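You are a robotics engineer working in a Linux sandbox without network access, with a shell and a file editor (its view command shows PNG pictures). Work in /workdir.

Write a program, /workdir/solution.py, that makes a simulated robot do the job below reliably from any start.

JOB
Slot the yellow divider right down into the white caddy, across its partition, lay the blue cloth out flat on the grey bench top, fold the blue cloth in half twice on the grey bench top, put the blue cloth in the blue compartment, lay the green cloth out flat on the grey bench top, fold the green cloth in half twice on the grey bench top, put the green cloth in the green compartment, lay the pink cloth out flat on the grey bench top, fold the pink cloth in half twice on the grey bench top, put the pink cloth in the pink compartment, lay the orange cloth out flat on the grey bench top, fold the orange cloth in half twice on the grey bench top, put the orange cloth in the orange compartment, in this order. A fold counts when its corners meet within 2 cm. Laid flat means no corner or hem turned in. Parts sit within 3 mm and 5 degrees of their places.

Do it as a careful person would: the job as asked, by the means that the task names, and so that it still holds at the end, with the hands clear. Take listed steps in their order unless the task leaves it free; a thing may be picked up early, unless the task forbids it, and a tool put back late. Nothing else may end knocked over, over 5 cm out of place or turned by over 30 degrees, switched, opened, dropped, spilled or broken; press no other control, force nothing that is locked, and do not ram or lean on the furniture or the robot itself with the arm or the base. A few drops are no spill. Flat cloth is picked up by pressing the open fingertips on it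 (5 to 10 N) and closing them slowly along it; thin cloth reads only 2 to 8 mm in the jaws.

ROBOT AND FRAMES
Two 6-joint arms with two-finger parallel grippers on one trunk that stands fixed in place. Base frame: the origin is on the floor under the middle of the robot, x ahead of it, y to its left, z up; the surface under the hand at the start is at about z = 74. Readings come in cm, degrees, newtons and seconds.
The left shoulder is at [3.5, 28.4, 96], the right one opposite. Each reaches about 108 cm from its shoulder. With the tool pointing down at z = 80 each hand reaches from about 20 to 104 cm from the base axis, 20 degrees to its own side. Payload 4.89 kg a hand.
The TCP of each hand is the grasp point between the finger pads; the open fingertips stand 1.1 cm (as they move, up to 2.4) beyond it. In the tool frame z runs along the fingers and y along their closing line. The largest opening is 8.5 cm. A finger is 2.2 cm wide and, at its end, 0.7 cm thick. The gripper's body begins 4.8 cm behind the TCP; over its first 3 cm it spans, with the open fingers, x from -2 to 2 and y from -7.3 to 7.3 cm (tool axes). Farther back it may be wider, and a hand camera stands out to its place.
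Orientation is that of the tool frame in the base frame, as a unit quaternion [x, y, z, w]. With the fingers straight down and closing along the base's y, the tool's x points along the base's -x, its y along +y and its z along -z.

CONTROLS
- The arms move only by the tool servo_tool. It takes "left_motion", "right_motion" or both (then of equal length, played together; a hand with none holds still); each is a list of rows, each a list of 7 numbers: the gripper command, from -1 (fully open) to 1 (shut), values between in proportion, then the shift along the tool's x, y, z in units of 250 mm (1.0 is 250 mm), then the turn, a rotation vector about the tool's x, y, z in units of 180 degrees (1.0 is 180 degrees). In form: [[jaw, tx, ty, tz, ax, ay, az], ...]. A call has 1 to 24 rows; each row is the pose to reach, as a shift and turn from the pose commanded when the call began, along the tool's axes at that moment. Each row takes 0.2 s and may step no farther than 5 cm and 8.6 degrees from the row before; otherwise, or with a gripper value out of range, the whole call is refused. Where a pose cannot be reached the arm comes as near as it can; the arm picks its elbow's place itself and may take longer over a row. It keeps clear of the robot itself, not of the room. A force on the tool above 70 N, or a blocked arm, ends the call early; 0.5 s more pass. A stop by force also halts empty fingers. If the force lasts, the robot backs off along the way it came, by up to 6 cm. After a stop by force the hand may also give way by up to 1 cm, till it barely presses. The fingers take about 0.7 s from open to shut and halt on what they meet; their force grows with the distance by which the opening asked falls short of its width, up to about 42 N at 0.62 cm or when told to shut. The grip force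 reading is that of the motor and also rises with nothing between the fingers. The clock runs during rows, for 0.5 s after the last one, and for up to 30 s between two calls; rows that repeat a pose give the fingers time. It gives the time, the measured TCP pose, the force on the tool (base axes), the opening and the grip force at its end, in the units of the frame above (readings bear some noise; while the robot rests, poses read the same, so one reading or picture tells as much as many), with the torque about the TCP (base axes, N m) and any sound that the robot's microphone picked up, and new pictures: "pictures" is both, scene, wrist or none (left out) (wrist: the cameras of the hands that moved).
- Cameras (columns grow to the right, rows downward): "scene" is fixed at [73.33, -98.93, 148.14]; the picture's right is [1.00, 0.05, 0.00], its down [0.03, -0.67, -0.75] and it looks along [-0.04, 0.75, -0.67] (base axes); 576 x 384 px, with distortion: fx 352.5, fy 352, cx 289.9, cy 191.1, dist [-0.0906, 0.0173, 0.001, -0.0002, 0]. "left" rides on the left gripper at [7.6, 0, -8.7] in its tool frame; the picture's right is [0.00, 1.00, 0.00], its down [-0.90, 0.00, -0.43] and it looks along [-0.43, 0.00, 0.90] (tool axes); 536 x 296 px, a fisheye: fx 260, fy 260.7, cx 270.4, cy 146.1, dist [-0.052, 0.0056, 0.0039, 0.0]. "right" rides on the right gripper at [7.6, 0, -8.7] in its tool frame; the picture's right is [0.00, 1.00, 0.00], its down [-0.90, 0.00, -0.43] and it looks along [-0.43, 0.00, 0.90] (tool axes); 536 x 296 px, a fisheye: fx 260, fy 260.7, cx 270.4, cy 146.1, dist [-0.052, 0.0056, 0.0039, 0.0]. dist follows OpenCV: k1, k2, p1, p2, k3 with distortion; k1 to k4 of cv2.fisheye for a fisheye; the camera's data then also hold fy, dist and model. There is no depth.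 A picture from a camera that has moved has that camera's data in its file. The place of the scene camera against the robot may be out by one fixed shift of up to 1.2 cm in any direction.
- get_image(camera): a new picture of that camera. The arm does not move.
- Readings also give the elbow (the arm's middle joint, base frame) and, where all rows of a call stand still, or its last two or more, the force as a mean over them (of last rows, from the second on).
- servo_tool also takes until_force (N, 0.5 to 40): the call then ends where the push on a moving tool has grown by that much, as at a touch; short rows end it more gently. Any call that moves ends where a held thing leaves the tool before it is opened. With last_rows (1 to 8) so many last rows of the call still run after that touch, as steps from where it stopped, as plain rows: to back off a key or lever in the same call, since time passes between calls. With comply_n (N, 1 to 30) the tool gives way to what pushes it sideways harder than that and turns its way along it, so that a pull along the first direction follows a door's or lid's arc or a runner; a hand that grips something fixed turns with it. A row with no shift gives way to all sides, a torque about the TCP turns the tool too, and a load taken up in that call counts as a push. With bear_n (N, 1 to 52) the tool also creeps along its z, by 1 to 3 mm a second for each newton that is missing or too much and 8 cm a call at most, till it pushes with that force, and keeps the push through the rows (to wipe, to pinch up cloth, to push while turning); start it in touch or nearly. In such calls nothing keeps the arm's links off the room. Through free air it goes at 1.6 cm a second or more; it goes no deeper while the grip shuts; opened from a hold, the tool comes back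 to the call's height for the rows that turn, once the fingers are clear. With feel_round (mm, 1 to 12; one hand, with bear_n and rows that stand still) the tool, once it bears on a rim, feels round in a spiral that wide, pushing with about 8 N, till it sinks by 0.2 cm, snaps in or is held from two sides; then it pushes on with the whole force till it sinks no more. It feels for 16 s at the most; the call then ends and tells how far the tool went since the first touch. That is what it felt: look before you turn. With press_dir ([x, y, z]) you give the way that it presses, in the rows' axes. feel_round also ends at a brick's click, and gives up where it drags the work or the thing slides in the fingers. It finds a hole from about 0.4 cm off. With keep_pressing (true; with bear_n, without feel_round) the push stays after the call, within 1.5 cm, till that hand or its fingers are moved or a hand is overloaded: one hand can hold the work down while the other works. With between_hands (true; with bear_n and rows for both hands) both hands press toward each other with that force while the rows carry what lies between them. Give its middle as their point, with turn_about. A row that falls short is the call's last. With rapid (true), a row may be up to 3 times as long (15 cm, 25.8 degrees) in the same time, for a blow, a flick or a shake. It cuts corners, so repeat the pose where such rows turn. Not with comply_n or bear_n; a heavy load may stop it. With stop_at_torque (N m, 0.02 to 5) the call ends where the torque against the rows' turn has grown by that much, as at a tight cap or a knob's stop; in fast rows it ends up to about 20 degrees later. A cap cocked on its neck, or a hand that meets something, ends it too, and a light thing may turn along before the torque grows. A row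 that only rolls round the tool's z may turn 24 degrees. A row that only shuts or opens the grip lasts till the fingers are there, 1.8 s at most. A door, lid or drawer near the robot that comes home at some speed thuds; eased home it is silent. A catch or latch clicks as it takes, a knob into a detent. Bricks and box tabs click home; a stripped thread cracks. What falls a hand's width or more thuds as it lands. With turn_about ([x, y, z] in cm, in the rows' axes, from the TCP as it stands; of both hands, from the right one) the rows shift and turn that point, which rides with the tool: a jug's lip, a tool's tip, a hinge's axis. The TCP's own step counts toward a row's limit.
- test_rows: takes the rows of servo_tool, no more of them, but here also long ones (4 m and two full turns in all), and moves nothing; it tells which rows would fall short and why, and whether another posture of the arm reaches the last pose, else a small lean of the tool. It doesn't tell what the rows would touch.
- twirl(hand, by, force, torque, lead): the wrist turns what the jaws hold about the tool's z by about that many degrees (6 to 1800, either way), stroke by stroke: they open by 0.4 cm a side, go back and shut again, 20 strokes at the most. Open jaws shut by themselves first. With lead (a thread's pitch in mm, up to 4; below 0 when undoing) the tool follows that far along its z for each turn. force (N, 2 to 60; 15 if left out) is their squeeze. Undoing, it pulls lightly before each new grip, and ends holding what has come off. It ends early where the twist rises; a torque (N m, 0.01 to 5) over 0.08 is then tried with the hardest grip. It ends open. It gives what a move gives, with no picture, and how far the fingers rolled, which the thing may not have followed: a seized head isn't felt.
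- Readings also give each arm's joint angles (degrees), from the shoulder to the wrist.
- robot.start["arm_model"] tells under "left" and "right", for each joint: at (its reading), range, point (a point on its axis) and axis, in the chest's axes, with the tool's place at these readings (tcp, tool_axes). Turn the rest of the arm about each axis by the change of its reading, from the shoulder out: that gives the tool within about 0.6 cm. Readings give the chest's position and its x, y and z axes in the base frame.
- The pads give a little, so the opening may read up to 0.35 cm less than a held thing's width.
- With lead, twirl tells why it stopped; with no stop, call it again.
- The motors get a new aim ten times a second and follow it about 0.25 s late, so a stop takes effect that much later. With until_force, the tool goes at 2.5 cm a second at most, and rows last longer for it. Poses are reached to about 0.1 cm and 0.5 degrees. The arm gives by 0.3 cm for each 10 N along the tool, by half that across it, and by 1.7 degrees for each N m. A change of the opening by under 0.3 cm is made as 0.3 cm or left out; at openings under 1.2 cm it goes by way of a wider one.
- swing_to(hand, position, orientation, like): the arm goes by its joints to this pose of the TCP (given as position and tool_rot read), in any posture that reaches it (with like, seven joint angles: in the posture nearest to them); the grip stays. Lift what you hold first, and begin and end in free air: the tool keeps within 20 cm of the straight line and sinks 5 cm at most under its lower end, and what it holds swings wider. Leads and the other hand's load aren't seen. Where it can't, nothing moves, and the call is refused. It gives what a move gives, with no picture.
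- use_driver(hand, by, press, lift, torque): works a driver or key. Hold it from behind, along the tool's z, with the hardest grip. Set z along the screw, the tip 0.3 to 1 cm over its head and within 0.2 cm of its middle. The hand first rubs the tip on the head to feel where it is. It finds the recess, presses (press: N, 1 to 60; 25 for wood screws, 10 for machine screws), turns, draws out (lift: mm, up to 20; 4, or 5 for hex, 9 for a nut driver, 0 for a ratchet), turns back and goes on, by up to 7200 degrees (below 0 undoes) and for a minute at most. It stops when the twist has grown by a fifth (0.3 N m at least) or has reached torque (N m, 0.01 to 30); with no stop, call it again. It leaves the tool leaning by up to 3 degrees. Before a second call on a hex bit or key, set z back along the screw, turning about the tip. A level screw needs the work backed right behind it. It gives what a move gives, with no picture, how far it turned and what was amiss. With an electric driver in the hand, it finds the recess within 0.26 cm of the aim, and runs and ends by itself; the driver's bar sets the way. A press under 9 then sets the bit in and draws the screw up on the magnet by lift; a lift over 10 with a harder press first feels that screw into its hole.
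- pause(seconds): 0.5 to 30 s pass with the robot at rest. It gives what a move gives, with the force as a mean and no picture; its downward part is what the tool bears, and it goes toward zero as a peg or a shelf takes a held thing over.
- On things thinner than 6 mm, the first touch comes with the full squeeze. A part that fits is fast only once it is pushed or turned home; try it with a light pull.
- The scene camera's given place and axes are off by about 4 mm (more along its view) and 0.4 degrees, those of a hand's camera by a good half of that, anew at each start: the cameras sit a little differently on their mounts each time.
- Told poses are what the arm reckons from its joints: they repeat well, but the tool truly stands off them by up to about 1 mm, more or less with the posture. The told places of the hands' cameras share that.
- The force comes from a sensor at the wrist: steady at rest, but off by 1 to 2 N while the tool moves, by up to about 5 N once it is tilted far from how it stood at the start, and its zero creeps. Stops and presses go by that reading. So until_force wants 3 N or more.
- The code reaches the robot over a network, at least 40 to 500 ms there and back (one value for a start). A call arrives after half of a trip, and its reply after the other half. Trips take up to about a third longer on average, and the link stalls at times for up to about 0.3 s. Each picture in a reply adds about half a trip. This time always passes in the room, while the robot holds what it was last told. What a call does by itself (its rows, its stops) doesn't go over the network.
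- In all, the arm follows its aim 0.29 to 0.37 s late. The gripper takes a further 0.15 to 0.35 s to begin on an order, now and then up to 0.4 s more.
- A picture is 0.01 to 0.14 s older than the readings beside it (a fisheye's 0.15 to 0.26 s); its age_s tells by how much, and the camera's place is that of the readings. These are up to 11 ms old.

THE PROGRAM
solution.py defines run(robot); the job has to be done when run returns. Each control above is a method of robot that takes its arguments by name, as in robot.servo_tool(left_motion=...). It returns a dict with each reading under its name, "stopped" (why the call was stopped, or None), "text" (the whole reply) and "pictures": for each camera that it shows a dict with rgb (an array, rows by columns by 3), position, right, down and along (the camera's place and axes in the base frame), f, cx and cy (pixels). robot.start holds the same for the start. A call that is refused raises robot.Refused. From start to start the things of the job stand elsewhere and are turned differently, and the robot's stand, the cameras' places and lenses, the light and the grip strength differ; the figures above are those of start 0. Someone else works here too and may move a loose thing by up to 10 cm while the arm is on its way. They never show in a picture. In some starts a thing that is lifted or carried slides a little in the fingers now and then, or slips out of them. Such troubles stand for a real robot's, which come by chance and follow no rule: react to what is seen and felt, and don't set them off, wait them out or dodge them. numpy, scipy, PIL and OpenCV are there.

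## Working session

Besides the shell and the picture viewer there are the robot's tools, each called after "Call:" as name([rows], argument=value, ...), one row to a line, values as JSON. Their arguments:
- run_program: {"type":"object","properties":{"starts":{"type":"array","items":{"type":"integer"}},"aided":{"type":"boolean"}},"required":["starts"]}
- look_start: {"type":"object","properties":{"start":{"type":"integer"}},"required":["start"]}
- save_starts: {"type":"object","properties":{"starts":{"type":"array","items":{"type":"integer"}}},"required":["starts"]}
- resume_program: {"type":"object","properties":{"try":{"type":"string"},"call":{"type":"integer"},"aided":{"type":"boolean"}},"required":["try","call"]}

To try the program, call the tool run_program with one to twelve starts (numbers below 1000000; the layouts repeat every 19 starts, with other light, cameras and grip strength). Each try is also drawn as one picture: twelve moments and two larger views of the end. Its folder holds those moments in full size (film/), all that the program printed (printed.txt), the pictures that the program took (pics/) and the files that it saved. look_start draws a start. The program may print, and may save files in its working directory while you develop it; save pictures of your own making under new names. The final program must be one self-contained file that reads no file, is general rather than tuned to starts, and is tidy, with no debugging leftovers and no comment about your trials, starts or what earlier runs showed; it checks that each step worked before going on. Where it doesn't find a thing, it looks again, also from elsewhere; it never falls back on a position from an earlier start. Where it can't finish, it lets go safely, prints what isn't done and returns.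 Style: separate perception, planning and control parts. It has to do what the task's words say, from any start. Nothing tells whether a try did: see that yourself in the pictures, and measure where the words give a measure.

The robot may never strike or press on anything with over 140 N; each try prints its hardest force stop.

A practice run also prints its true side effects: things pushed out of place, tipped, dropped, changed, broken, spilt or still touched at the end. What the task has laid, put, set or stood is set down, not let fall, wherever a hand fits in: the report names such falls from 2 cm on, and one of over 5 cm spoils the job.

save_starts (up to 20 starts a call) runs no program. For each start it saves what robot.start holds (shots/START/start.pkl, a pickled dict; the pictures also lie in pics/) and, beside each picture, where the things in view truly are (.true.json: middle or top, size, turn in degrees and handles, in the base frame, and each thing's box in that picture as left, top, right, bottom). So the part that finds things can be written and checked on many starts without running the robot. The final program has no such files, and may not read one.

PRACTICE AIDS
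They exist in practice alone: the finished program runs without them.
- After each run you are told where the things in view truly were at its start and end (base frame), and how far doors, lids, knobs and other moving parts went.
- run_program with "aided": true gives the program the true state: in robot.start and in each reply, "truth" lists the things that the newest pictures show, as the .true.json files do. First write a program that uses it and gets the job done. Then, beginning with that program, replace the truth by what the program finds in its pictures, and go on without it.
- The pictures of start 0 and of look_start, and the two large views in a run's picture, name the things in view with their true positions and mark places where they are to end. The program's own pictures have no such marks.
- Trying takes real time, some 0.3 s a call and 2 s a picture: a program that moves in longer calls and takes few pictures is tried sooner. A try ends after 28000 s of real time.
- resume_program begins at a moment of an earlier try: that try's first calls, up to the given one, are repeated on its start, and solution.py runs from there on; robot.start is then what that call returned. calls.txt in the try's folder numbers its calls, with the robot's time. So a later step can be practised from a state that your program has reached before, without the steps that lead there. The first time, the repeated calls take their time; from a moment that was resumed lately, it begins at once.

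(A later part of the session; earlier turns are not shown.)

Call:
run_program(starts=[249,250,253,254,260,264], aided=true)

```text
start 249: the program ran to its end; ended at 1702 s after 600 calls; force stops 0; side effects: none; picture: runs/051_start249/film.png
truly, at the start (base frame, cm): yellow divider middle [59.0, -21.0, 77.2], turned -90.0 degrees; blue cloth middle [49.7, 20.2, 75.8], its own corners [[54.8, 21.9, 74.1], [47.1, 24.4, 74.1], [40.1, 11.2, 74.3], [60.0, 14.9, 74.1]], 36% lying open; grey bench top top [65.0, -12.7, 74.0], turned -90.0 degrees; blue compartment top [50.6, -33.6, 74.4], turned -90.0 degrees; green cloth middle [69.5, 30.8, 75.8], its own corners [[71.8, 30.5, 74.1], [69.8, 24.2, 74.3], [74.8, 31.1, 78.0], [73.5, 40.8, 74.1]], 22% lying open; green compartment top [50.6, -50.4, 74.4], turned -90.0 degrees; pink cloth middle [82.7, 11.2, 75.4], its own corners [[78.9, 18.1, 74.1], [79.5, 10.3, 74.1], [89.2, -0.2, 74.1], [80.2, 9.2, 75.0]], 22% lying open; pink compartment top [67.4, -33.6, 74.4], turned -90.0 degrees; orange cloth middle [81.2, -12.5, 75.5], its own corners [[79.2, -3.4, 74.1], [85.4, -11.4, 74.1], [86.0, -22.7, 74.5], [69.4, -9.6, 74.1]], 38% lying open; orange compartment top [67.4, -50.4, 74.4], turned -90.0 degrees; white cloth caddy middle [59.0, -42.0, 76.0], turned -90.0 degrees; divider stand middle [59.0, -21.0, 75.1], turned -90.0 degrees
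truly, at the end (base frame, cm): yellow divider middle [59.2, -42.0, 77.0], turned -90.0 degrees; blue cloth middle [51.0, -33.8, 74.8], its own corners [[57.2, -27.6, 75.1], [56.6, -27.4, 74.9], [56.7, -27.3, 74.7], [57.3, -28.3, 75.2]], 27% lying open; grey bench top top [65.0, -12.7, 74.0], turned -90.0 degrees; blue compartment top [50.8, -33.5, 74.4], turned -90.0 degrees; green cloth middle [52.0, 0.1, 74.2], its own corners [[39.3, 13.0, 74.1], [63.9, 12.4, 74.8], [64.8, -12.4, 74.7], [40.2, -11.5, 74.3]], 100% lying open; green compartment top [50.7, -50.3, 74.4], turned -90.0 degrees; pink cloth middle [82.7, 11.2, 75.4], its own corners [[78.9, 18.1, 74.1], [79.5, 10.3, 74.1], [89.2, -0.2, 74.1], [80.2, 9.2, 75.0]], 22% lying open; pink compartment top [67.6, -33.7, 74.4], turned -90.0 degrees; orange cloth middle [81.2, -12.5, 75.5], its own corners [[79.2, -3.4, 74.1], [85.4, -11.4, 74.1], [86.0, -22.7, 74.5], [69.4, -9.5, 74.1]], 38% lying open; orange compartment top [67.5, -50.5, 74.4], turned -90.0 degrees

start 250: the program ran to its end; ended at 1571 s after 603 calls; force stops 0; side effects: none; picture: runs/051_start250/film.png
truly, at the start (base frame, cm): yellow divider middle [49.0, -21.0, 77.2], turned -90.0 degrees; blue cloth middle [39.8, 20.2, 75.8], its own corners [[44.8, 21.9, 74.1], [37.1, 24.3, 74.1], [30.1, 11.2, 74.3], [50.0, 14.9, 74.1]], 36% lying open; grey bench top top [55.0, -12.7, 74.0], turned -90.0 degrees; blue compartment top [40.6, -33.6, 74.4], turned -90.0 degrees; green cloth middle [60.5, 28.4, 75.6], its own corners [[64.5, 20.8, 74.1], [68.3, 32.6, 75.7], [51.0, 37.6, 74.1], [49.9, 19.9, 76.7]], 46% lying open; green compartment top [40.6, -50.4, 74.4], turned -90.0 degrees; pink cloth middle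 [67.0, 11.3, 75.5], its own corners [[63.3, 19.5, 74.1], [63.6, 12.1, 74.1], [72.3, -0.2, 74.1], [75.3, 4.7, 74.8]], 24% lying open; pink compartment top [57.4, -33.6, 74.4], turned -90.0 degrees; orange cloth middle [71.2, -12.5, 75.5], its own corners [[69.2, -3.5, 74.1], [75.4, -11.4, 74.1], [76.0, -22.7, 74.5], [59.4, -9.6, 74.1]], 38% lying open; orange compartment top [57.4, -50.4, 74.4], turned -90.0 degrees; white cloth caddy middle [49.0, -42.0, 76.0], turned -90.0 degrees; divider stand middle [49.0, -21.0, 75.1], turned -90.0 degrees
truly, at the end (base frame, cm): yellow divider middle [49.1, -41.9, 77.0], turned -90.0 degrees; blue cloth middle [42.4, -34.8, 75.9], its own corners [[46.2, -28.1, 75.2], [46.1, -27.7, 75.0], [45.5, -27.5, 75.1], [45.5, -27.6, 74.5]], 23% lying open; grey bench top top [55.0, -12.7, 74.0], turned -90.0 degrees; blue compartment top [40.7, -33.4, 74.4], turned -90.0 degrees; green cloth middle [39.9, -50.4, 74.9], its own corners [[34.8, -51.2, 75.7], [33.9, -56.1, 75.0], [34.3, -57.1, 75.0], [35.0, -53.6, 75.8]], 25% lying open; green compartment top [40.6, -50.2, 74.4], turned -90.0 degrees; pink cloth middle [44.5, 3.7, 75.2], its own corners [[39.9, 10.8, 74.1], [49.6, 6.3, 74.4], [56.0, 8.5, 74.1], [37.3, 13.8, 74.3]], 39% lying open; pink compartment top [57.5, -33.5, 74.4], turned -90.0 degrees; orange cloth middle [71.2, -12.5, 75.5], its own corners [[69.2, -3.4, 74.1], [75.4, -11.4, 74.1], [76.0, -22.7, 74.5], [59.4, -9.6, 74.1]], 38% lying open; orange compartment top [57.4, -50.3, 74.4], turned -90.0 degrees; divider stand middle [49.0, -21.0, 75.1], turned -90.0 degrees

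start 253: the program ran to its end; ended at 1452 s after 579 calls; force stops 0; side effects: none; picture: runs/051_start253/film.png
truly, at the start (base frame, cm): yellow divider middle [64.0, -11.0, 77.2], turned -90.0 degrees; blue cloth middle [54.8, 30.2, 75.8], its own corners [[59.8, 31.9, 74.1], [52.1, 34.3, 74.1], [45.1, 21.2, 74.3], [65.0, 24.9, 74.1]], 36% lying open; grey bench top top [70.0, -2.7, 74.0], turned -90.0 degrees; blue compartment top [55.6, -23.6, 74.4], turned -90.0 degrees; green cloth middle [74.6, 41.8, 75.8], its own corners [[77.4, 41.0, 74.1], [74.8, 34.7, 75.9], [80.1, 39.5, 77.0], [76.5, 53.4, 74.1]], 23% lying open; green compartment top [55.6, -40.4, 74.4], turned -90.0 degrees; pink cloth middle [87.3, 23.2, 75.5], its own corners [[83.5, 29.7, 74.1], [82.3, 21.4, 74.1], [92.1, 11.0, 74.1], [97.1, 23.5, 74.5]], 30% lying open; pink compartment top [72.4, -23.6, 74.4], turned -90.0 degrees; orange cloth middle [86.2, -2.5, 75.5], its own corners [[84.2, 6.5, 74.1], [90.4, -1.4, 74.1], [91.0, -12.7, 74.5], [74.4, 0.4, 74.1]], 38% lying open; orange compartment top [72.4, -40.4, 74.4], turned -90.0 degrees; white cloth caddy middle [64.0, -32.0, 76.0], turned -90.0 degrees; divider stand middle [64.0, -11.0, 75.1], turned -90.0 degrees
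truly, at the end (base frame, cm): yellow divider middle [64.2, -32.0, 77.0], turned -90.0 degrees; blue cloth middle [56.1, -23.2, 75.0], its own corners [[49.6, -17.5, 75.0], [49.3, -18.7, 74.9], [49.6, -17.2, 74.9], [50.0, -17.5, 75.2]], 26% lying open; grey bench top top [70.0, -2.7, 74.0], turned -90.0 degrees; blue compartment top [55.8, -23.5, 74.4], turned -90.0 degrees; green cloth middle [55.5, -40.2, 74.8], its own corners [[49.8, -46.8, 75.2], [49.8, -46.3, 75.3], [49.7, -46.4, 74.5], [49.8, -46.2, 75.0]], 26% lying open; green compartment top [55.7, -40.3, 74.4], turned -90.0 degrees; pink cloth middle [72.9, -23.1, 74.8], its own corners [[66.5, -17.3, 74.9], [66.8, -17.5, 75.2], [66.6, -17.2, 74.5], [66.6, -17.4, 74.7]], 26% lying open; pink compartment top [72.6, -23.6, 74.4], turned -90.0 degrees; orange cloth middle [72.1, -40.2, 74.9], its own corners [[67.0, -46.9, 76.0], [67.1, -46.2, 75.3], [66.4, -46.1, 75.2], [66.0, -46.2, 74.6]], 26% lying open; orange compartment top [72.5, -40.4, 74.4], turned -90.0 degrees; white cloth caddy middle [64.1, -31.9, 76.0], turned -90.0 degrees

start 254: the program ran to its end; ended at 1653 s after 635 calls; force stops 0; side effects: none; picture: runs/051_start254/film.png
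truly, at the start (base frame, cm): yellow divider middle [69.0, -21.0, 77.2], turned -90.0 degrees; blue cloth middle [59.7, 20.2, 75.8], its own corners [[64.8, 21.9, 74.1], [57.1, 24.4, 74.1], [50.1, 11.2, 74.3], [70.0, 14.9, 74.1]], 36% lying open; grey bench top top [75.0, -12.7, 74.0], turned -90.0 degrees; blue compartment top [60.6, -33.6, 74.4], turned -90.0 degrees; green cloth middle [78.9, 31.6, 75.9], its own corners [[82.5, 31.7, 74.1], [79.4, 25.6, 77.6], [84.2, 27.3, 76.5], [82.5, 41.9, 74.1]], 23% lying open; green compartment top [60.6, -50.4, 74.4], turned -90.0 degrees; pink cloth middle [89.5, 9.6, 75.3], its own corners [[85.5, 15.8, 74.3], [85.7, 7.3, 74.1], [94.9, -1.4, 74.1], [100.4, 7.4, 74.3]], 29% lying open; pink compartment top [77.4, -33.6, 74.4], turned -90.0 degrees; orange cloth middle [91.2, -12.5, 75.5], its own corners [[89.2, -3.4, 74.1], [95.4, -11.4, 74.1], [96.0, -22.7, 74.5], [79.4, -9.6, 74.1]], 38% lying open; orange compartment top [77.4, -50.4, 74.4], turned -90.0 degrees; white cloth caddy middle [69.0, -42.0, 76.0], turned -90.0 degrees; divider stand middle [69.0, -21.0, 75.1], turned -90.0 degrees
truly, at the end (base frame, cm): yellow divider middle [69.5, -42.0, 77.0], turned -91.0 degrees; blue cloth middle [61.5, -33.1, 74.8], its own corners [[55.3, -27.6, 75.1], [55.4, -26.7, 74.6], [55.3, -27.4, 74.6], [54.8, -27.8, 74.9]], 27% lying open; grey bench top top [75.0, -12.7, 74.0], turned -90.0 degrees; blue compartment top [61.1, -33.4, 74.4], turned -91.0 degrees; green cloth middle [60.5, -50.5, 74.8], its own corners [[54.3, -56.6, 75.0], [54.3, -56.2, 75.2], [54.5, -56.6, 74.5], [54.7, -56.6, 74.7]], 25% lying open; green compartment top [60.9, -50.2, 74.4], turned -91.0 degrees; pink cloth middle [63.6, 6.3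, 74.2], its own corners [[50.3, -5.9, 74.1], [51.6, 19.0, 74.1], [77.1, 18.3, 74.7], [75.2, -5.4, 74.9]], 99% lying open; pink compartment top [77.9, -33.6, 74.4], turned -91.0 degrees; orange cloth middle [91.2, -12.5, 75.5], its own corners [[89.2, -3.4, 74.1], [95.4, -11.4, 74.1], [96.0, -22.7, 74.5], [79.5, -9.5, 74.1]], 38% lying open; orange compartment top [77.7, -50.4, 74.4], turned -91.0 degrees; divider stand middle [69.0, -21.1, 75.1], turned -90.0 degrees

start 260: the program ran to its end; ended at 1621 s after 636 calls; force stops 0; side effects: none; picture: runs/051_start260/film.png
truly, at the start (base frame, cm): yellow divider middle [69.0, -16.0, 77.2], turned -90.0 degrees; blue cloth middle [59.8, 25.2, 75.8], its own corners [[64.8, 26.9, 74.1], [57.1, 29.3, 74.1], [50.1, 16.2, 74.3], [70.0, 19.9, 74.1]], 36% lying open; grey bench top top [75.0, -7.7, 74.0], turned -90.0 degrees; blue compartment top [60.6, -28.6, 74.4], turned -90.0 degrees; green cloth middle [78.7, 36.3, 75.7], its own corners [[82.2, 36.0, 74.1], [80.5, 29.6, 74.4], [83.6, 34.7, 79.4], [82.6, 47.0, 74.1]], 27% lying open; green compartment top [60.6, -45.4, 74.4], turned -90.0 degrees; pink cloth middle [92.3, 18.5, 75.3], its own corners [[86.2, 22.8, 74.3], [85.2, 16.6, 74.1], [100.9, 9.9, 74.1], [101.8, 12.9, 74.2]], 27% lying open; pink compartment top [77.4, -28.6, 74.4], turned -90.0 degrees; orange cloth middle [91.2, -7.5, 75.5], its own corners [[89.2, 1.5, 74.1], [95.4, -6.4, 74.1], [96.0, -17.7, 74.5], [79.4, -4.6, 74.1]], 38% lying open; orange compartment top [77.4, -45.4, 74.4], turned -90.0 degrees; divider stand middle [69.0, -16.0, 75.1], turned -90.0 degrees; white cloth caddy middle [69.0, -37.0, 76.0], turned -90.0 degrees
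truly, at the end (base frame, cm): yellow divider middle [69.2, -37.0, 77.0], turned -90.0 degrees; blue cloth middle [60.7, -28.3, 74.8], its own corners [[54.2, -22.3, 75.3], [54.3, -22.8, 75.0], [54.1, -22.8, 74.8], [54.7, -22.6, 75.4]], 27% lying open; grey bench top top [75.0, -7.7, 74.0], turned -90.0 degrees; blue compartment top [60.8, -28.6, 74.4], turned -90.0 degrees; green cloth middle [60.3, -45.1, 74.8], its own corners [[54.6, -50.7, 76.0], [54.7, -51.3, 75.0], [54.5, -51.5, 74.8], [54.2, -51.5, 74.5]], 27% lying open; green compartment top [60.6, -45.4, 74.4], turned -90.0 degrees; pink cloth middle [77.8, -28.3, 74.8], its own corners [[71.1, -22.7, 74.7], [71.4, -23.0, 74.9], [71.6, -23.0, 75.0], [71.1, -22.5, 74.5]], 27% lying open; pink compartment top [77.6, -28.7, 74.4], turned -90.0 degrees; orange cloth middle [65.1, 4.4, 74.5], its own corners [[71.2, -2.0, 74.7], [70.9, -1.6, 74.1], [71.2, -1.5, 74.2], [71.0, -1.8, 74.5]], 26% lying open; orange compartment top [77.4, -45.5, 74.4], turned -90.0 degrees; divider stand middle [69.0, -16.0, 75.1], turned -90.0 degrees; white cloth caddy middle [69.1, -37.0, 76.0], turned -90.0 degrees

start 264: the program ran to its end; ended at 1565 s after 550 calls; force stops 0; side effects: none; picture: runs/051_start264/film.png
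truly, at the start (base frame, cm): yellow divider middle [54.0, -26.0, 77.2], turned -90.0 degrees; blue cloth middle [44.8, 15.2, 75.8], its own corners [[49.8, 16.9, 74.1], [42.1, 19.3, 74.1], [35.1, 6.2, 74.3], [55.0, 9.9, 74.1]], 36% lying open; grey bench top top [60.0, -17.7, 74.0], turned -90.0 degrees; blue compartment top [45.6, -38.6, 74.4], turned -90.0 degrees; green cloth middle [70.9, 23.4, 75.6], its own corners [[75.9, 22.5, 74.1], [68.7, 16.3, 74.1], [75.5, 20.4, 76.1], [79.1, 30.3, 74.1]], 25% lying open; green compartment top [45.6, -55.4, 74.4], turned -90.0 degrees; pink cloth middle [74.9, 4.0, 75.2], its own corners [[70.5, 10.0, 74.2], [66.8, 4.4, 74.1], [80.3, -7.6, 74.3], [82.1, -4.0, 74.2]], 28% lying open; pink compartment top [62.4, -38.6, 74.4], turned -90.0 degrees; orange cloth middle [76.2, -17.5, 75.5], its own corners [[74.2, -8.5, 74.1], [80.4, -16.4, 74.1], [81.0, -27.7, 74.5], [64.4, -14.6, 74.1]], 38% lying open; orange compartment top [62.4, -55.4, 74.4], turned -90.0 degrees; divider stand middle [54.0, -26.0, 75.1], turned -90.0 degrees; white cloth caddy middle [54.0, -47.0, 76.0], turned -90.0 degrees
truly, at the end (base frame, cm): yellow divider middle [54.1, -47.1, 77.0], turned -90.0 degrees; blue cloth middle [47.2, -39.6, 74.9], its own corners [[52.9, -34.0, 75.4], [53.3, -33.7, 74.6], [53.1, -33.3, 74.9], [53.0, -33.1, 75.0]], 27% lying open; grey bench top top [60.0, -17.7, 74.0], turned -90.0 degrees; blue compartment top [45.7, -38.6, 74.4], turned -91.0 degrees; green cloth middle [42.5, -1.6, 75.2], its own corners [[49.8, 3.9, 74.1], [48.8, -10.7, 74.9], [49.1, 1.1, 74.5], [39.3, 11.8, 74.1]], 33% lying open; green compartment top [45.6, -55.4, 74.4], turned -91.0 degrees; pink cloth middle [74.9, 4.0, 75.1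], its own corners [[70.5, 10.0, 74.2], [67.2, 4.2, 74.1], [80.3, -7.6, 74.3], [82.1, -4.1, 74.2]], 28% lying open; pink compartment top [62.5, -38.8, 74.4], turned -91.0 degrees; orange cloth middle [76.2, -17.5, 75.5], its own corners [[74.2, -8.5, 74.1], [80.4, -16.4, 74.1], [81.0, -27.7, 74.5], [64.5, -14.6, 74.1]], 38% lying open; orange compartment top [62.4, -55.6, 74.4], turned -91.0 degrees
```

```bash
cd /workdir && python3 fs.py 051
```

```text
249 SLOT 0.12 67.2 
  B@100 .36 [2] u0.74 d u-0.60(24.6,35.1) > T54/8 u-0.54(25.3,35.8) [2] F1#90=0.6 E-0.52 > 60/0 F2#107=0.8 E-0.35 > 60/0 STOW#126=1.2 top1.9 E-0.91 
  G@349 .21 [2] !the fingers hold nothing. .23 [2] !the fingers hold nothing. .23 [2] .67 [2] .5 [2] .57 [2] !the fingers hold nothing. .56 [2] .74 d u0.67 > T54/8 u1.15 d u0.67 > T54/8 !the fingers hold nothing. u2.22 d u0.73 > T54/8 u1.51 d u1.95 [2] u3.20 d u2.34 [2] u2.06 d u2.29 > T54/8 u2.33 d u2.31 [2] u1.81 d u2.32 > T54/8 u2.28 d u2.20 [2] u1.73 d u2.34 > T54/8 u2.18 d u2.16 [2] u1.70 d u2.38 > T54/8 u2.17 d u2.36 [2] u1.92 d u2.34 > T54/8 u2.34 d u2.15 [2] u1.72 d u2.30 > T54/8 u2.15 d u2.16 [2] u1.71 d u2.34 > T54/8 u2.33 d u2.17 STOP t 1701.4
250 SLOT 0.15 62.2 
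  B@92 .36 [2] u2.39 d u-0.18(24.6,34.9) > T48/30 u0.13(24.3,35.3) d u-0.34(24.6,35.6) [2] F1#93=0.6 E-0.20 > 48/22 F2#110=1.0 E0.04 !second fold don't meet. .26 [1] .3 [2] .71 [2] u4.34 d u-0.29(24.5,35.3) > T48/30 u-0.51(25.0,35.5) [2] F1#186=0.9 E-0.45 > 48/22 F2#203=0.6 E-0.38 > 52/15 STOW#222=1.0 top4.8 E-0.84 
  G@580 .47 [2] u2.17 d u-0.58(25.5,36.2) > T48/30 !the fingers hold nothing. u1.01 d u-0.52(25.4,36.1) [2] F1#275=0.4 E-0.57 > 48/22 F2#292=1.7 E0.59 !second fold don't meet. .25 [1] .28 [2] .67 [2] u2.00 d u0.13(24.7,34.4) > T48/30 u-0.35(24.5,34.8) [2] F1#366=1.1 E-0.54 > 48/22 F2#383=6.1 E0.00 > 52/15 STOW#402=5.9 top2.5 E-0.23 
  P@1052 .24 [2] .74 d u1.50 > > T48/30 u0.12(24.0,35.2) d u-0.39(24.8,35.4) [2] F1#463=0.7 E-0.24 > 48/22 F2#480=1.2 E0.06 !second fold don't meet. .26 [1] .3 [2] .32 [2] .56 [2] u0.28(24.1,34.1) d u-0.48(25.0,34.9) > T48/30 u-0.55(25.1,35.7) [2] F1#564=0.3 E-0.65 > 48/22 F2#581=1.2 E0.28 !second fold don't meet. .26 [1] !the fingers hold nothing. .26 [1] .39 STOP t 1570.9
253 SLOT 0.12 65.8 
  B@100 .36 [2] u2.03 d u-0.27(24.4,35.6) > T60/0 u-0.50(25.2,35.6) [2] F1#95=1.6 E-0.64 > 60/0 F2#111=1.5 E-0.52 > 60/0 STOW#130=1.5 top2.5 E-1.04 
  G@328 .22 [1] .6 [2] u1.84 d u-0.51(25.2,35.7) > T60/0 u-0.62(25.3,35.8) [2] F1#195=0.7 E-0.64 > 60/0 F2#212=0.7 E-0.51 > 60/0 STOW#231=0.6 top2.9 E-0.82 
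  P@589 .3 [1] .38 [2] .66 [2] u1.85 d u-0.28(24.9,35.6) > T60/0 u-0.36(25.2,35.8) [2] F1#305=0.4 E-0.57 > 60/0 F2#321=0.5 E-0.41 > 60/0 STOW#340=0.4 top1.9 E-0.96 
  O@869 .38 [2] u0.03(23.9,33.4) d u-0.32(24.3,34.8) > T60/0 u-0.34(25.2,35.8) [2] F1#395=0.5 E-0.46 > > 60/0 F2#416=1.9 E0.29 !second fold don't meet. .26 [1] .24 [2] !the fingers hold nothing. .25 [2] .37 [2] u2.72 d u2.45 > > > !it would not slide to the bench's edge. u0.89 d u0.65 > T60/0 u-0.53(24.8,35.7) [2] F1#536=0.5 E-0.46 > > 60/0 F2#557=1.2 E-0.29 > 60/0 STOW#576=1.2 top2.1 E-0.73 !The job is done. t 1452.1
254 SLOT 1.19 63.1 !it has not found its slot. SLOT 0.11 138.3 
  B@172 .36 [2] u1.01 d u0.98 [2] u1.82 d u-0.35(25.1,35.6) > T60/0 u-0.44(24.8,35.4) [2] F1#137=0.8 E-0.40 > 60/0 F2#154=0.8 E-0.51 > 60/0 STOW#173=1.3 top2.1 E-0.99 
  G@450 .23 [1] .39 [2] !the fingers hold nothing. .4 [2] .65 [2] u2.13 d u-0.19(25.0,35.6) > T60/0 u-0.51(25.3,36.0) [2] F1#254=0.2 E-0.50 > 60/0 F2#271=0.9 E-0.02 > 60/0 STOW#290=0.6 top2.0 E-0.97 
  P@760 .3 [1] !the fingers hold nothing. .3 [1] .38 [2] .42 [2] !the fingers hold nothing. .42 [2] .43 [2] .36 [2] u5.58 d u1.14 > > > !it would not slide to the bench's edge. u0.59 d u0.36(23.2,33.4) > T60/0 u-0.37(25.1,35.1) [2] F1#428=0.5 E1.20 !first fold don't meet. .47 [2] !the fingers hold nothing. .28 [2] .19 [2] .53 [2] .68 d u3.32 [2] .76 d u0.62 > T60/0 !the fingers hold nothing. u0.86 d u0.59 > T60/0 u0.22(23.9,34.4) d u0.44(23.9,34.4) > T60/0 u0.64 d u0.67 [2] u0.61 d u0.51 > T60/0 u0.40(24.1,33.8) d u0.30(24.2,33.7) > T60/0 u0.42(23.8,33.9) STOP t 1652.7
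260 SLOT 0.11 64.7 
  B@106 .36 [2] u0.78 d u-0.26(24.6,34.6) > T60/0 u-0.53(25.3,35.9) [2] F1#97=0.4 E-0.59 > 60/0 F2#113=0.8 E-0.18 > 60/0 STOW#132=0.6 top1.8 E-1.08 
  G@331 .26 [1] .41 [2] !the fingers hold nothing. .42 [2] .73 [2] u2.27 d u-0.15(24.7,35.7) > T60/0 u-0.39(25.2,36.0) [2] F1#218=3.2 E1.96 !first fold don't meet. .51 [2] !the fingers hold nothing. .49 [2] .47 [2] .57 [2] u2.07 d u-0.36(25.2,35.8) > T60/0 u-0.34(25.4,36.1) [2] F1#306=2.4 E1.23 !first fold don't meet. .49 [2] !the fingers hold nothing. .49 [2] .43 [2] u4.94 d u0.44(23.8,35.0) > T60/0 u-0.25(25.0,35.7) [2] F1#379=0.1 E-0.72 > 60/0 F2#395=0.6 E-0.50 > 60/0 STOW#414=0.9 top2.0 E-1.09 
  P@1047 .26 [1] .37 [2] .71 [2] u3.77 d u-0.28(24.6,35.0) > T60/0 u-0.50(24.9,35.7) [2] F1#491=0.4 E-0.53 > 60/0 F2#508=0.4 E-0.26 > 60/0 STOW#527=0.7 top1.9 E-1.13 
  O@1338 .37 [1] .33 [1] .37 [2] .65 [2] u2.44 d u-0.15(25.0,35.0) > T54/0 u-0.50(25.3,35.6) [2] F1#620=0.6 E-0.65 > 60/0 F2#636=0.5 E-0.54 STOP t 1621.0
264 SLOT 0.18 67.6 
  B@99 .36 [2] u1.31 d u0.44(23.7,33.7) > T48/22 u-0.33(24.9,35.7) [2] F1#88=0.3 E-0.58 > 52/15 F2#106=1.5 E0.31 !second fold don't meet. .26 [1] .31 [2] .43 [2] .76 [2] u1.98 d u-0.32(25.0,35.4) > T48/22 u-0.47(25.1,35.7) [2] F1#191=2.8 E1.90 !first fold don't meet. .5 [2] u0.36(24.2,34.2) d u-0.20(25.1,35.1) > T48/22 u-0.52(24.8,35.6) [2] F1#244=0.7 E-0.21 > 52/15 F2#262=0.9 E-0.25 > 54/0 STOW#282=0.9 top2.2 E-0.99 
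  G@791 .23 [2] !the fingers hold nothing. .29 [2] .44 [2] !the fingers hold nothing. .46 [2] .54 [2] u1.19 d u-0.05(24.2,34.0) > T48/22 u-0.49(25.1,35.9) [2] F1#371=0.3 E-0.28 > 52/15 F2#389=1.3 E0.18 !second fold don't meet. .26 [1] .45 [2] .48 [2] u3.28 d u3.11 > T48/22 u-0.33(25.0,35.4) [2] F1#465=0.6 E-0.67 > 52/15 F2#483=1.5 E0.29 !second fold don't meet. .26 [1] .29 [2] .37 [2] !the fingers hold nothing. .38 [2] .3 [2] .37 [2] .32 STOP t 1564.1
```

```bash
cd /workdir && cat ty.py; grep "^SEE.*green" runs/051_start249/log.txt | cut -c1-150 | sed -n 8,40p
```

```text
"""ty.py cols RUN start+colourletter:n,n ... : contrast-stretched top views, scaled to the cloth"""
import sys
from tv import *
T=[]
for a in sys.argv[3:]:
    d,ns=a.split(':'); cl=next(c for c in CLOTHS if c[0]==d[-1]); d=d[:-1]
    for n in ns.split(','):
        x=load(f'runs/{sys.argv[2]}_start{d}/v{int(n):04d}.pkl'); t=x['truth'][cl+' cloth']; h=16 if t['lies_open']>0.35 else 9.5
        top=TopView(x['view'],74.15 if h>10 else 74.7,t['centre'],h,h/110); im,px=draw(top)
        g=cv2.cvtColor(im,cv2.COLOR_BGR2GRAY).astype(float); m=np.median(g[80:140,80:140]); im=np.uint8(np.clip(im+1.5*(g-m)[...,None]+25,0,255)).copy()
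        for k,p in enumerate(t['own_corners']):
            v=x['view'].position; q=v+(np.array(p)-v)*((74.15 if h>10 else 74.7)-v[2])/(p[2]-v[2]); cv2.circle(im,px(q),2,(0,0,255),1)
        cv2.putText(im,f"{d}#{n}",(2,11),0,0.45,(0,0,255),1); T.append(im)
mont(T,'v/a.png',int(sys.argv[1]),1)
SEE 202 green 0.15 | t581 0.74
SEE 208 green 0.15 | t599 u0.67 | T [25.3 21.7 24.0 24.3 33.4 33.9] [0.3 0.2 0.1 0.8] 0.93 top1.4
SEE 214 green 0.3 | t612 [23.  25.1 24.7 24.7] d1.1 | T [24.8 21.9 24.2 24.4 33.5 33.9] [ 0.3 -1.2 -0.2  0.8] 0.92 top1.4
SEE 225 green 0.15 | t646 u1.15 | T [25.6 22.8 24.9 24.4 34.3 34.8] [0.1 0.1 1.5 0.1] 0.96 top1.5
SEE 234 green 0.15 | t671 u0.67 | T [25.6 23.4 25.1 24.5 34.7 35.0] [0.1 0.2 1.4 0.3] 0.98 top1.4
SEE 240 green 0.3 | t684 [25.9 22.2 23.8 24.9] d0.7 | T [25.2 23.3 23.6 24.6 34.5 33.9] [-1.   0.2  1.4 -2.1] 0.94 top1.4
SEE 248 green 0.15 | t703 u2.22 | T [25.3 23.3 23.7 24.3 34.5 33.8] [-1.   0.2  1.4 -1.7] 0.93 top1.4
SEE 256 green 0.15 | t723 u0.73 | T [25.5 23.3 24.6 24.4 34.7 34.5] [0.1 0.2 1.3 0.9] 0.95 top1.4
SEE 262 green 0.3 | t737 [25.7 22.4 23.6 24.9] d0.6 | T [25.1 23.3 23.8 24.3 34.4 33.8] [-1.1  0.2  1.4 -1.7] 0.94 top1.4
SEE 273 green 0.15 | t772 u1.51 | T [25.6 22.6 24.6 24.2 34.3 34.4] [0.3 0.4 0.1 0.9] 0.96 top1.3
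SEE 282 green 0.15 | t795 u1.95 | T [25.6 24.9 24.7 24.3 35.7 34.6] [0.2 0.4 0.1 0.9] 0.98 top1.0
SEE 293 green 0.15 | t832 u3.20 | T [20.8 24.3 19.1 21.5 32.1 28.5] [1.6 0.3 1.7 1. ] 0.86 top2.9
SEE 299 green 0.15 | t849 u2.34 | T [25.5 24.0 24.4 24.0 35.4 33.9] [0.1 0.2 1.6 0.4] 0.97 top1.6
SEE 310 green 0.15 | t882 u2.06 | T [22.0 21.7 20.6 24.2 31.5 31.0] [0.4 2.1 2.2 0.7] 0.88 top2.2
SEE 316 green 0.15 | t900 u2.29 | T [25.3 24.8 24.3 24.1 35.6 34.1] [0.3 0.3 0.1 0.8] 0.99 top1.0
SEE 322 green 0.3 | t913 [25.1 25.2 25.4 25. ] d2.1 | T [24.8 24.9 23.8 24.1 35.3 33.7] [ 0.3 -1.  -1.1  0.8] 0.99 top1.0
SEE 333 green 0.15 | t947 u2.33 | T [25.4 24.6 24.6 24.4 35.9 34.2] [0.1 0.3 1.2 0.3] 0.98 top1.2
SEE 342 green 0.15 | t972 u2.31 | T [25.4 24.6 24.7 24.4 35.9 34.2] [0.1 0.3 1.2 0.4] 1.0 top1.2
SEE 353 green 0.15 | t1004 u1.81 | T [21.9 23.8 20.5 24.3 32.9 31.3] [0.3 2.3 2.1 0.7] 0.89 top2.3
SEE 359 green 0.15 | t1020 u2.32 | T [25.5 25.1 24.5 24.2 36.0 34.2] [0.3 0.4 0.2 0.8] 0.98 top0.9
SEE 365 green 0.3 | t1034 [25.  24.2 25.5 24.9] d1.9 | T [25.3 25.1 24.0 24.3 35.7 34.1] [ 0.3 -0.8 -1.3  0.8] 0.99 top0.9
SEE 376 green 0.15 | t1068 u2.28 | T [25.6 25.1 24.8 24.5 36.3 34.4] [0.1 0.3 0.7 0.3] 0.99 top0.9
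SEE 385 green 0.15 | t1092 u2.20 | T [25.6 25.2 24.9 24.4 36.2 34.5] [0.1 0.4 0.6 0.3] 1.0 top0.9
SEE 396 green 0.15 | t1122 u1.73 | T [21.8 24.4 20.4 24.3 33.0 31.4] [0.3 2.2 1.9 0.8] 0.91 top2.2
SEE 402 green 0.15 | t1139 u2.34 | T [25.4 25.2 24.6 24.4 36.1 34.3] [0.3 0.5 0.1 0.9] 0.98 top0.9
SEE 408 green 0.3 | t1152 [25.1 25.4 25.5 25.1] d1.8 | T [25.2 25.1 24.4 24.3 35.9 34.1] [ 0.3 -0.4 -0.7  0.9] 0.98 top0.9
SEE 419 green 0.15 | t1186 u2.18 | T [25.6 25.2 24.8 24.5 36.1 34.6] [0.1 0.2 0.8 0.3] 0.99 top0.9
SEE 428 green 0.15 | t1210 u2.16 | T [25.4 25.3 24.9 24.5 36.1 34.6] [0.1 0.1 0.6 0.3] 1.0 top0.9
SEE 439 green 0.15 | t1248 u1.70 | T [21.7 24.4 20.2 24.3 32.8 31.4] [0.3 2.2 1.6 0.8] 0.9 top2.2
SEE 445 green 0.15 | t1266 u2.38 | T [25.4 25.2 24.6 24.2 36.0 34.3] [0.3 0.5 0.1 0.8] 0.98 top0.8
SEE 451 green 0.3 | t1278 [24.9 25.2 25.5 24.9] d1.9 | T [25.2 25.0 24.3 24.2 35.7 34.1] [ 0.3 -0.8 -0.8  0.8] 0.99 top0.8
SEE 462 green 0.15 | t1312 u2.17 | T [25.6 25.1 24.7 24.6 36.2 34.5] [0.1 0.3 0.7 0.3] 0.99 top0.9
SEE 471 green 0.15 | t1337 u2.36 | T [25.6 25.2 24.6 24.5 36.1 34.6] [0.1 0.2 0.7 0.3] 1.0 top0.9
```

```bash
cd /workdir && for d in runs/051_*; do grep -A1 "^SEE [0-9]* [a-z]* 0.7 " $d/log.txt | grep -v '^--' | paste - - | sed "s/^SEE/${d: -3}/" | cut -c1-190; done; echo; for d in runs/051_*; do grep -A1 "^SEE [0-9]* [a-z]* 0.4 " $d/log.txt | grep -v '^--' | paste - - | sed "s/^SEE/${d: -3}/" | cut -c1-190; done
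```

```text
249 107 blue 0.7 | t295 [12.8 12.6 13.1 12.6] d0.5 | T [0.8 0.1 0.6 0.4 0.7 0.6] [0.6 0.4 0.2 0.8] 0.27 top1.6	E-0.35 st0.5 r0.06
250 110 blue 0.7 | t283 [12.9 12.3 13.5 12.8] d1.2 | T [1.0 0.1 0.7 0.4 1.0 0.6] [0.7 0.5 0.1 0.9] 0.27 top1.9	E0.04 st0.5 r0.08
250 203 blue 0.7 | t532 [12.7 12.6 13.  12.6] d0.4 | T [0.1 0.5 0.4 0.1 0.6 0.1] [1.1 0.8 0.7 0.1] 0.27 top1.8	E-0.38 st1.1 r0.07
250 292 green 0.7 | t750 [12.8 12.9 13.2 12. ] d0.6 | T [1.0 1.7 0.9 0.3 0.7 0.7] [0.1 1.3 0.4 0.3] 0.26 top2.0	E0.59 st2.1 r0.16
250 383 green 0.7 | t1004 [12.8 11.5 12.9 11.2] d0.7 | T [5.1 1.1 3.5 2.6 6.1 2.6] [1.6 0.4 0.4 2.7] 0.24 top2.7	E0.00 st0.6 r0.20
250 480 pink 0.7 | t1248 [12.8 12.7 13.5 12.7] d0.7 | T [0.9 1.2 0.3 0.8 1.1 0.9] [1.7 0.3 0.2 0.1] 0.28 top1.7	E0.06 st1.5 r0.07
250 581 pink 0.7 | t1518 [12.8 12.8 13.7 12.4] d1.0 | T [0.7 0.7 1.2 0.3 1.2 0.6] [0.1 0.9 0.3 0.2] 0.26 top2.0	E0.28 st0.8 r0.09
253 111 blue 0.7 | t279 [12.9 12.7 12.6 12.7] d0.3 | T [1.5 1.3 0.3 0.1 0.4 1.4] [0.6 0.5 0.4 0.8] 0.26 top1.6	E-0.52 st0.6 r0.06
253 212 green 0.7 | t539 [12.8 12.4 12.9 12.6] d0.6 | T [0.1 0.6 0.1 0.7 0.6 0.6] [0.8 1.  0.1 0.5] 0.26 top2.0	E-0.51 st0.6 r0.08
253 321 pink 0.7 | t821 [12.7 12.7 13.  12.9] d0.5 | T [0.2 0.3 0.0 0.5 0.5 0.3] [0.4 0.7 0.1 0.3] 0.26 top1.6	E-0.41 st0.7 r0.07
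253 416 orange 0.7 | t1060 [12.7 12.3 13.7 12.9] d1.1 | T [1.9 0.3 1.3 0.4 1.6 1.6] [0.6 0.3 0.1 1. ] 0.28 top1.9	E0.29 st1.7 r0.07
253 557 orange 0.7 | t1399 [12.8 12.5 13.1 11.9] d0.4 | T [0.9 0.3 0.2 1.2 1.2 0.4] [1.4 1.1 0.8 0.1] 0.25 top1.9	E-0.29 st0.6 r0.10
254 154 blue 0.7 | t402 [12.8 12.8 12.9 12.7] d0.4 | T [0.6 0.4 0.5 0.4 0.6 0.8] [0.4 0.1 0.2 0.3] 0.27 top1.5	E-0.51 st0.7 r0.07
254 271 green 0.7 | t711 [12.5 12.6 13.4 12.8] d1.0 | T [0.2 0.8 0.0 0.9 0.9 0.8] [0.6 0.8 0.1 0.3] 0.26 top1.6	E-0.02 st0.6 r0.07
260 113 blue 0.7 | t283 [12.7 12.6 13.2 12.5] d0.7 | T [0.8 0.1 0.6 0.5 0.8 0.6] [0.9 0.6 0.4 1. ] 0.27 top1.7	E-0.18 st0.4 r0.06
260 395 green 0.7 | t997 [12.6 12.3 12.9 12.6] d0.3 | T [0.5 0.1 0.0 0.6 0.6 0.1] [1.7 0.5 0.3 0.1] 0.26 top1.7	E-0.50 st0.8 r0.06
260 508 pink 0.7 | t1290 [12.6 12.6 13.2 12.7] d0.5 | T [0.3 0.1 0.3 0.1 0.4 0.2] [0.2 0.5 0.6 0.1] 0.27 top1.5	E-0.26 st0.8 r0.04
260 636 orange 0.7 | t1621 [12.7 12.4 12.9 12.6] d0.4 | T [0.5 0.3 0.4 0.3 0.5 0.2] [0.7 0.1 0.2 0.5] 0.26 top1.8	E-0.54 st0.7 r0.03
264 106 blue 0.7 | t285 [12.8 12.3 13.7 13. ] d1.2 | T [1.5 0.1 1.2 0.4 1.5 1.2] [0.3 0.4 0.3 0.5] 0.27 top1.8	E0.31 st0.8 r0.07
264 262 blue 0.7 | t737 [12.9 12.6 13.2 12.3] d0.6 | T [0.3 0.6 0.9 0.4 0.7 0.4] [2.  0.4 0.6 1. ] 0.26 top2.1	E-0.25 st1.0 r0.08
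264 389 green 0.7 | t1094 [12.5 12.5 13.6 12.8] d0.5 | T [0.3 1.3 0.7 0.7 1.0 1.0] [0.1 0.2 0.5 1.1] 0.27 top1.6	E0.18 st1.7 r0.08
264 483 green 0.7 | t1356 [12.8 12.3 13.7 12.9] d1.3 | T [1.5 0.3 1.0 0.3 1.3 1.2] [0.6 0.8 0.6 1. ] 0.27 top2.1	E0.29 st1.7 r0.11

249 90 blue 0.4 | t248 [25.6 12.6 25.4 12.6] d0.3 | T [25.5 0.6 25.5 0.3 25.8 25.2] [0.2 1.4 0.5 0.1] 0.52 top1.4	E-0.52
250 93 blue 0.4 | t241 [25.9 12.6 25.3 12.6] d0.6 | T [25.5 0.6 25.7 0.3 26.0 25.2] [0.3 1.5 0.1 0.1] 0.53 top1.5	E-0.20
250 186 blue 0.4 | t490 [25.6 12.6 25.6 12.5] d0.4 | T [0.9 24.7 0.3 25.4 25.6 24.5] [0.1 0.9 1.  0.1] 0.52 top1.0	E-0.45
250 275 green 0.4 | t708 [25.6 12.5 25.4 12.6] d0.4 | T [25.9 0.4 25.7 0.4 25.9 25.7] [0.1 0.1 0.3 0.3] 0.53 top0.9	E-0.57
250 366 green 0.4 | t962 [25.6 12.4 25.4 12.5] d0.2 | T [24.9 1.1 25.5 0.6 26.0 24.4] [0.4 0.8 0.9 0.5] 0.53 top1.1	E-0.54
250 463 pink 0.4 | t1205 [25.9 12.8 25.7 12.6] d0.5 | T [0.7 25.2 0.4 25.5 25.9 24.8] [0.1 0.7 0.7 0.3] 0.52 top1.2	E-0.24
250 564 pink 0.4 | t1477 [25.4 12.7 25.5 12.6] d0.3 | T [25.3 0.3 25.3 0.3 25.6 25.0] [0.2 0.1 0.6 0.8] 0.5 top1.0	E-0.65
253 95 blue 0.4 | t238 [25.4 12.4 25.5 12.6] d0.4 | T [25.4 1.6 25.5 0.1 25.4 25.5] [0.3 1.2 0.6 0.1] 0.51 top1.7	E-0.64
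253 195 green 0.4 | t495 [25.5 12.4 25.5 12.4] d0.3 | T [0.2 25.5 0.7 25.1 25.7 24.9] [0.2 0.1 0.1 1.1] 0.52 top1.4	E-0.64
253 305 pink 0.4 | t778 [25.3 12.6 25.6 12.6] d0.3 | T [0.2 25.7 0.4 25.2 25.6 25.3] [0.7 0.2 0.1 1.1] 0.53 top1.4	E-0.57
253 395 orange 0.4 | t1009 [25.7 12.6 25.5 12.7] d0.5 | T [25.4 0.4 25.3 0.5 25.8 24.9] [0.2 0.3 0.1 0.1] 0.51 top0.8	E-0.46
253 536 orange 0.4 | t1348 [25.7 12.7 25.3 12.7] d0.5 | T [0.5 24.7 0.5 25.6 25.2 25.1] [0.1 0.3 1.5 0.1] 0.52 top1.5	E-0.46
254 137 blue 0.4 | t360 [25.7 12.5 25.5 12.6] d0.4 | T [25.6 0.6 25.3 0.8 25.9 25.0] [0.2 0.4 0.4 1.8] 0.52 top1.8	E-0.40
254 254 green 0.4 | t668 [25.2 12.6 25.6 12.4] d0.3 | T [0.2 25.5 0.2 25.3 25.5 25.3] [0.3 0.1 0.1 0.7] 0.51 top0.9	E-0.50
254 428 pink 0.4 | t1110 [25.9 10.8 25.3 12.9] d0.4 | T [0.5 25.3 0.5 25.4 25.8 24.9] [0.4 0.6 0.6 0.1] 0.47 top3.0	E1.20
260 97 blue 0.4 | t241 [25.6 12.6 25.4 12.6] d0.4 | T [25.6 0.4 25.6 0.3 25.9 25.3] [0.2 1.1 0.8 0.1] 0.53 top1.1	E-0.59
260 218 green 0.4 | t551 [25.9 13.7 25.4 12.1] d0.9 | T [25.6 1.5 25.1 3.2 24.0 26.6] [0.1 0.1 0.4 0.7] 0.54 top1.3	E1.96
260 306 green 0.4 | t763 [26.4 12.5 25.5 12.3] d1.2 | T [25.7 2.4 25.7 1.1 26.8 24.6] [0.1 0.1 0.2 0.9] 0.53 top1.7	E1.23
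260 379 green 0.4 | t954 [25.  12.5 25.4 12.5] d0.3 | T [0.1 25.0 0.1 25.2 25.1 25.1] [0.1 1.1 0.4 0.1] 0.53 top1.2	E-0.72
260 491 pink 0.4 | t1246 [25.5 12.7 25.6 12.6] d0.3 | T [25.0 0.4 25.3 0.2 25.4 24.9] [0.2 0.4 0.3 0.1] 0.53 top0.9	E-0.53
260 620 orange 0.4 | t1579 [25.5 12.7 25.5 12.4] d0.3 | T [25.5 0.4 25.2 0.6 25.8 24.9] [0.1 0.1 0.3 0.3] 0.53 top0.8	E-0.65
264 88 blue 0.4 | t240 [25.6 12.6 25.6 12.6] d0.4 | T [25.6 0.1 25.4 0.3 25.7 25.3] [0.4 1.2 0.9 0.1] 0.5 top1.2	E-0.58
264 191 blue 0.4 | t544 [26.3 12.5 25.7 12.7] d1.0 | T [25.6 1.3 25.5 2.8 26.9 24.2] [0.1 1.1 0.3 0.2] 0.5 top2.2	E1.90
264 244 blue 0.4 | t690 [25.9 12.5 25.4 12.5] d0.5 | T [25.5 0.6 25.5 0.7 26.1 24.9] [0.1 0.6 0.8 1. ] 0.52 top1.3	E-0.21
264 371 green 0.4 | t1048 [25.4 12.5 25.5 12.6] d0.4 | T [0.3 25.3 0.2 25.3 25.3 25.3] [0.3 0.4 0.7 0.2] 0.51 top1.0	E-0.28
264 465 green 0.4 | t1309 [25.3 12.5 25.5 12.7] d0.3 | T [25.0 0.6 25.4 0.2 25.4 25.0] [0.9 1.  0.7 0.7] 0.51 top1.2	E-0.67
```

```bash
cd /workdir && grep "^SEE.*pink 0.15" runs/051_start254/log.txt | tail -12 | cut -c1-140; python3 ty.py 5 051 249g:273,282,376,385,428 250g:366,372,383,402 250b:222 254p:428 250b:110 250p:480,581 264b:106 264g:389,483 253o:416 250g:292 254g:271
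```

```text
SEE 501 pink 0.15 | t1316 u0.62 | T [24.2 24.7 23.5 24.1 35.4 32.8] [0.1 1.9 1.1 1. ] 0.94 top1.9
SEE 515 pink 0.15 | t1346 u0.86 | T [24.5 25.0 23.6 24.1 35.9 32.7] [ 0.1  1.9 -0.4  0.9] 0.96 top1.9
SEE 523 pink 0.15 | t1364 u0.59 | T [24.3 25.0 23.7 24.4 35.9 33.0] [0.1 1.8 0.8 1. ] 0.96 top1.8
SEE 540 pink 0.15 | t1407 u0.22 | T [25.1 25.7 23.9 25.0 36.1 34.4] [0.2 0.1 0.5 1.1] 0.98 top1.4
SEE 549 pink 0.15 | t1430 u0.44 | T [25.3 25.8 23.9 24.7 36.1 34.4] [0.2 0.1 0.5 0.4] 0.98 top1.0
SEE 566 pink 0.15 | t1474 u0.64 | T [24.3 24.7 24.1 25.2 36.2 33.2] [0.1 0.9 0.5 0.6] 0.99 top0.9
SEE 575 pink 0.15 | t1497 u0.67 | T [24.4 24.6 24.1 25.0 36.2 33.2] [0.1 0.9 0.5 0.8] 0.98 top0.9
SEE 586 pink 0.15 | t1528 u0.61 | T [23.8 24.5 24.2 24.8 35.7 33.1] [0.2 0.1 0.6 0.6] 0.96 top1.3
SEE 592 pink 0.15 | t1544 u0.51 | T [24.6 25.4 23.9 24.9 36.0 33.9] [0.2 0.1 0.6 0.4] 0.97 top1.3
SEE 609 pink 0.15 | t1587 u0.40 | T [24.6 25.2 24.1 25.1 36.2 33.8] [0.4 1.1 0.4 0.7] 1.0 top1.2
SEE 618 pink 0.15 | t1610 u0.30 | T [24.5 25.0 24.2 25.1 36.2 33.7] [0.3 1.2 0.4 0.9] 0.98 top1.2
SEE 635 pink 0.15 | t1653 u0.42 | T [24.9 25.5 23.8 24.9 36.1 33.9] [0.1 0.1 0.7 0.9] 0.99 top1.1
```

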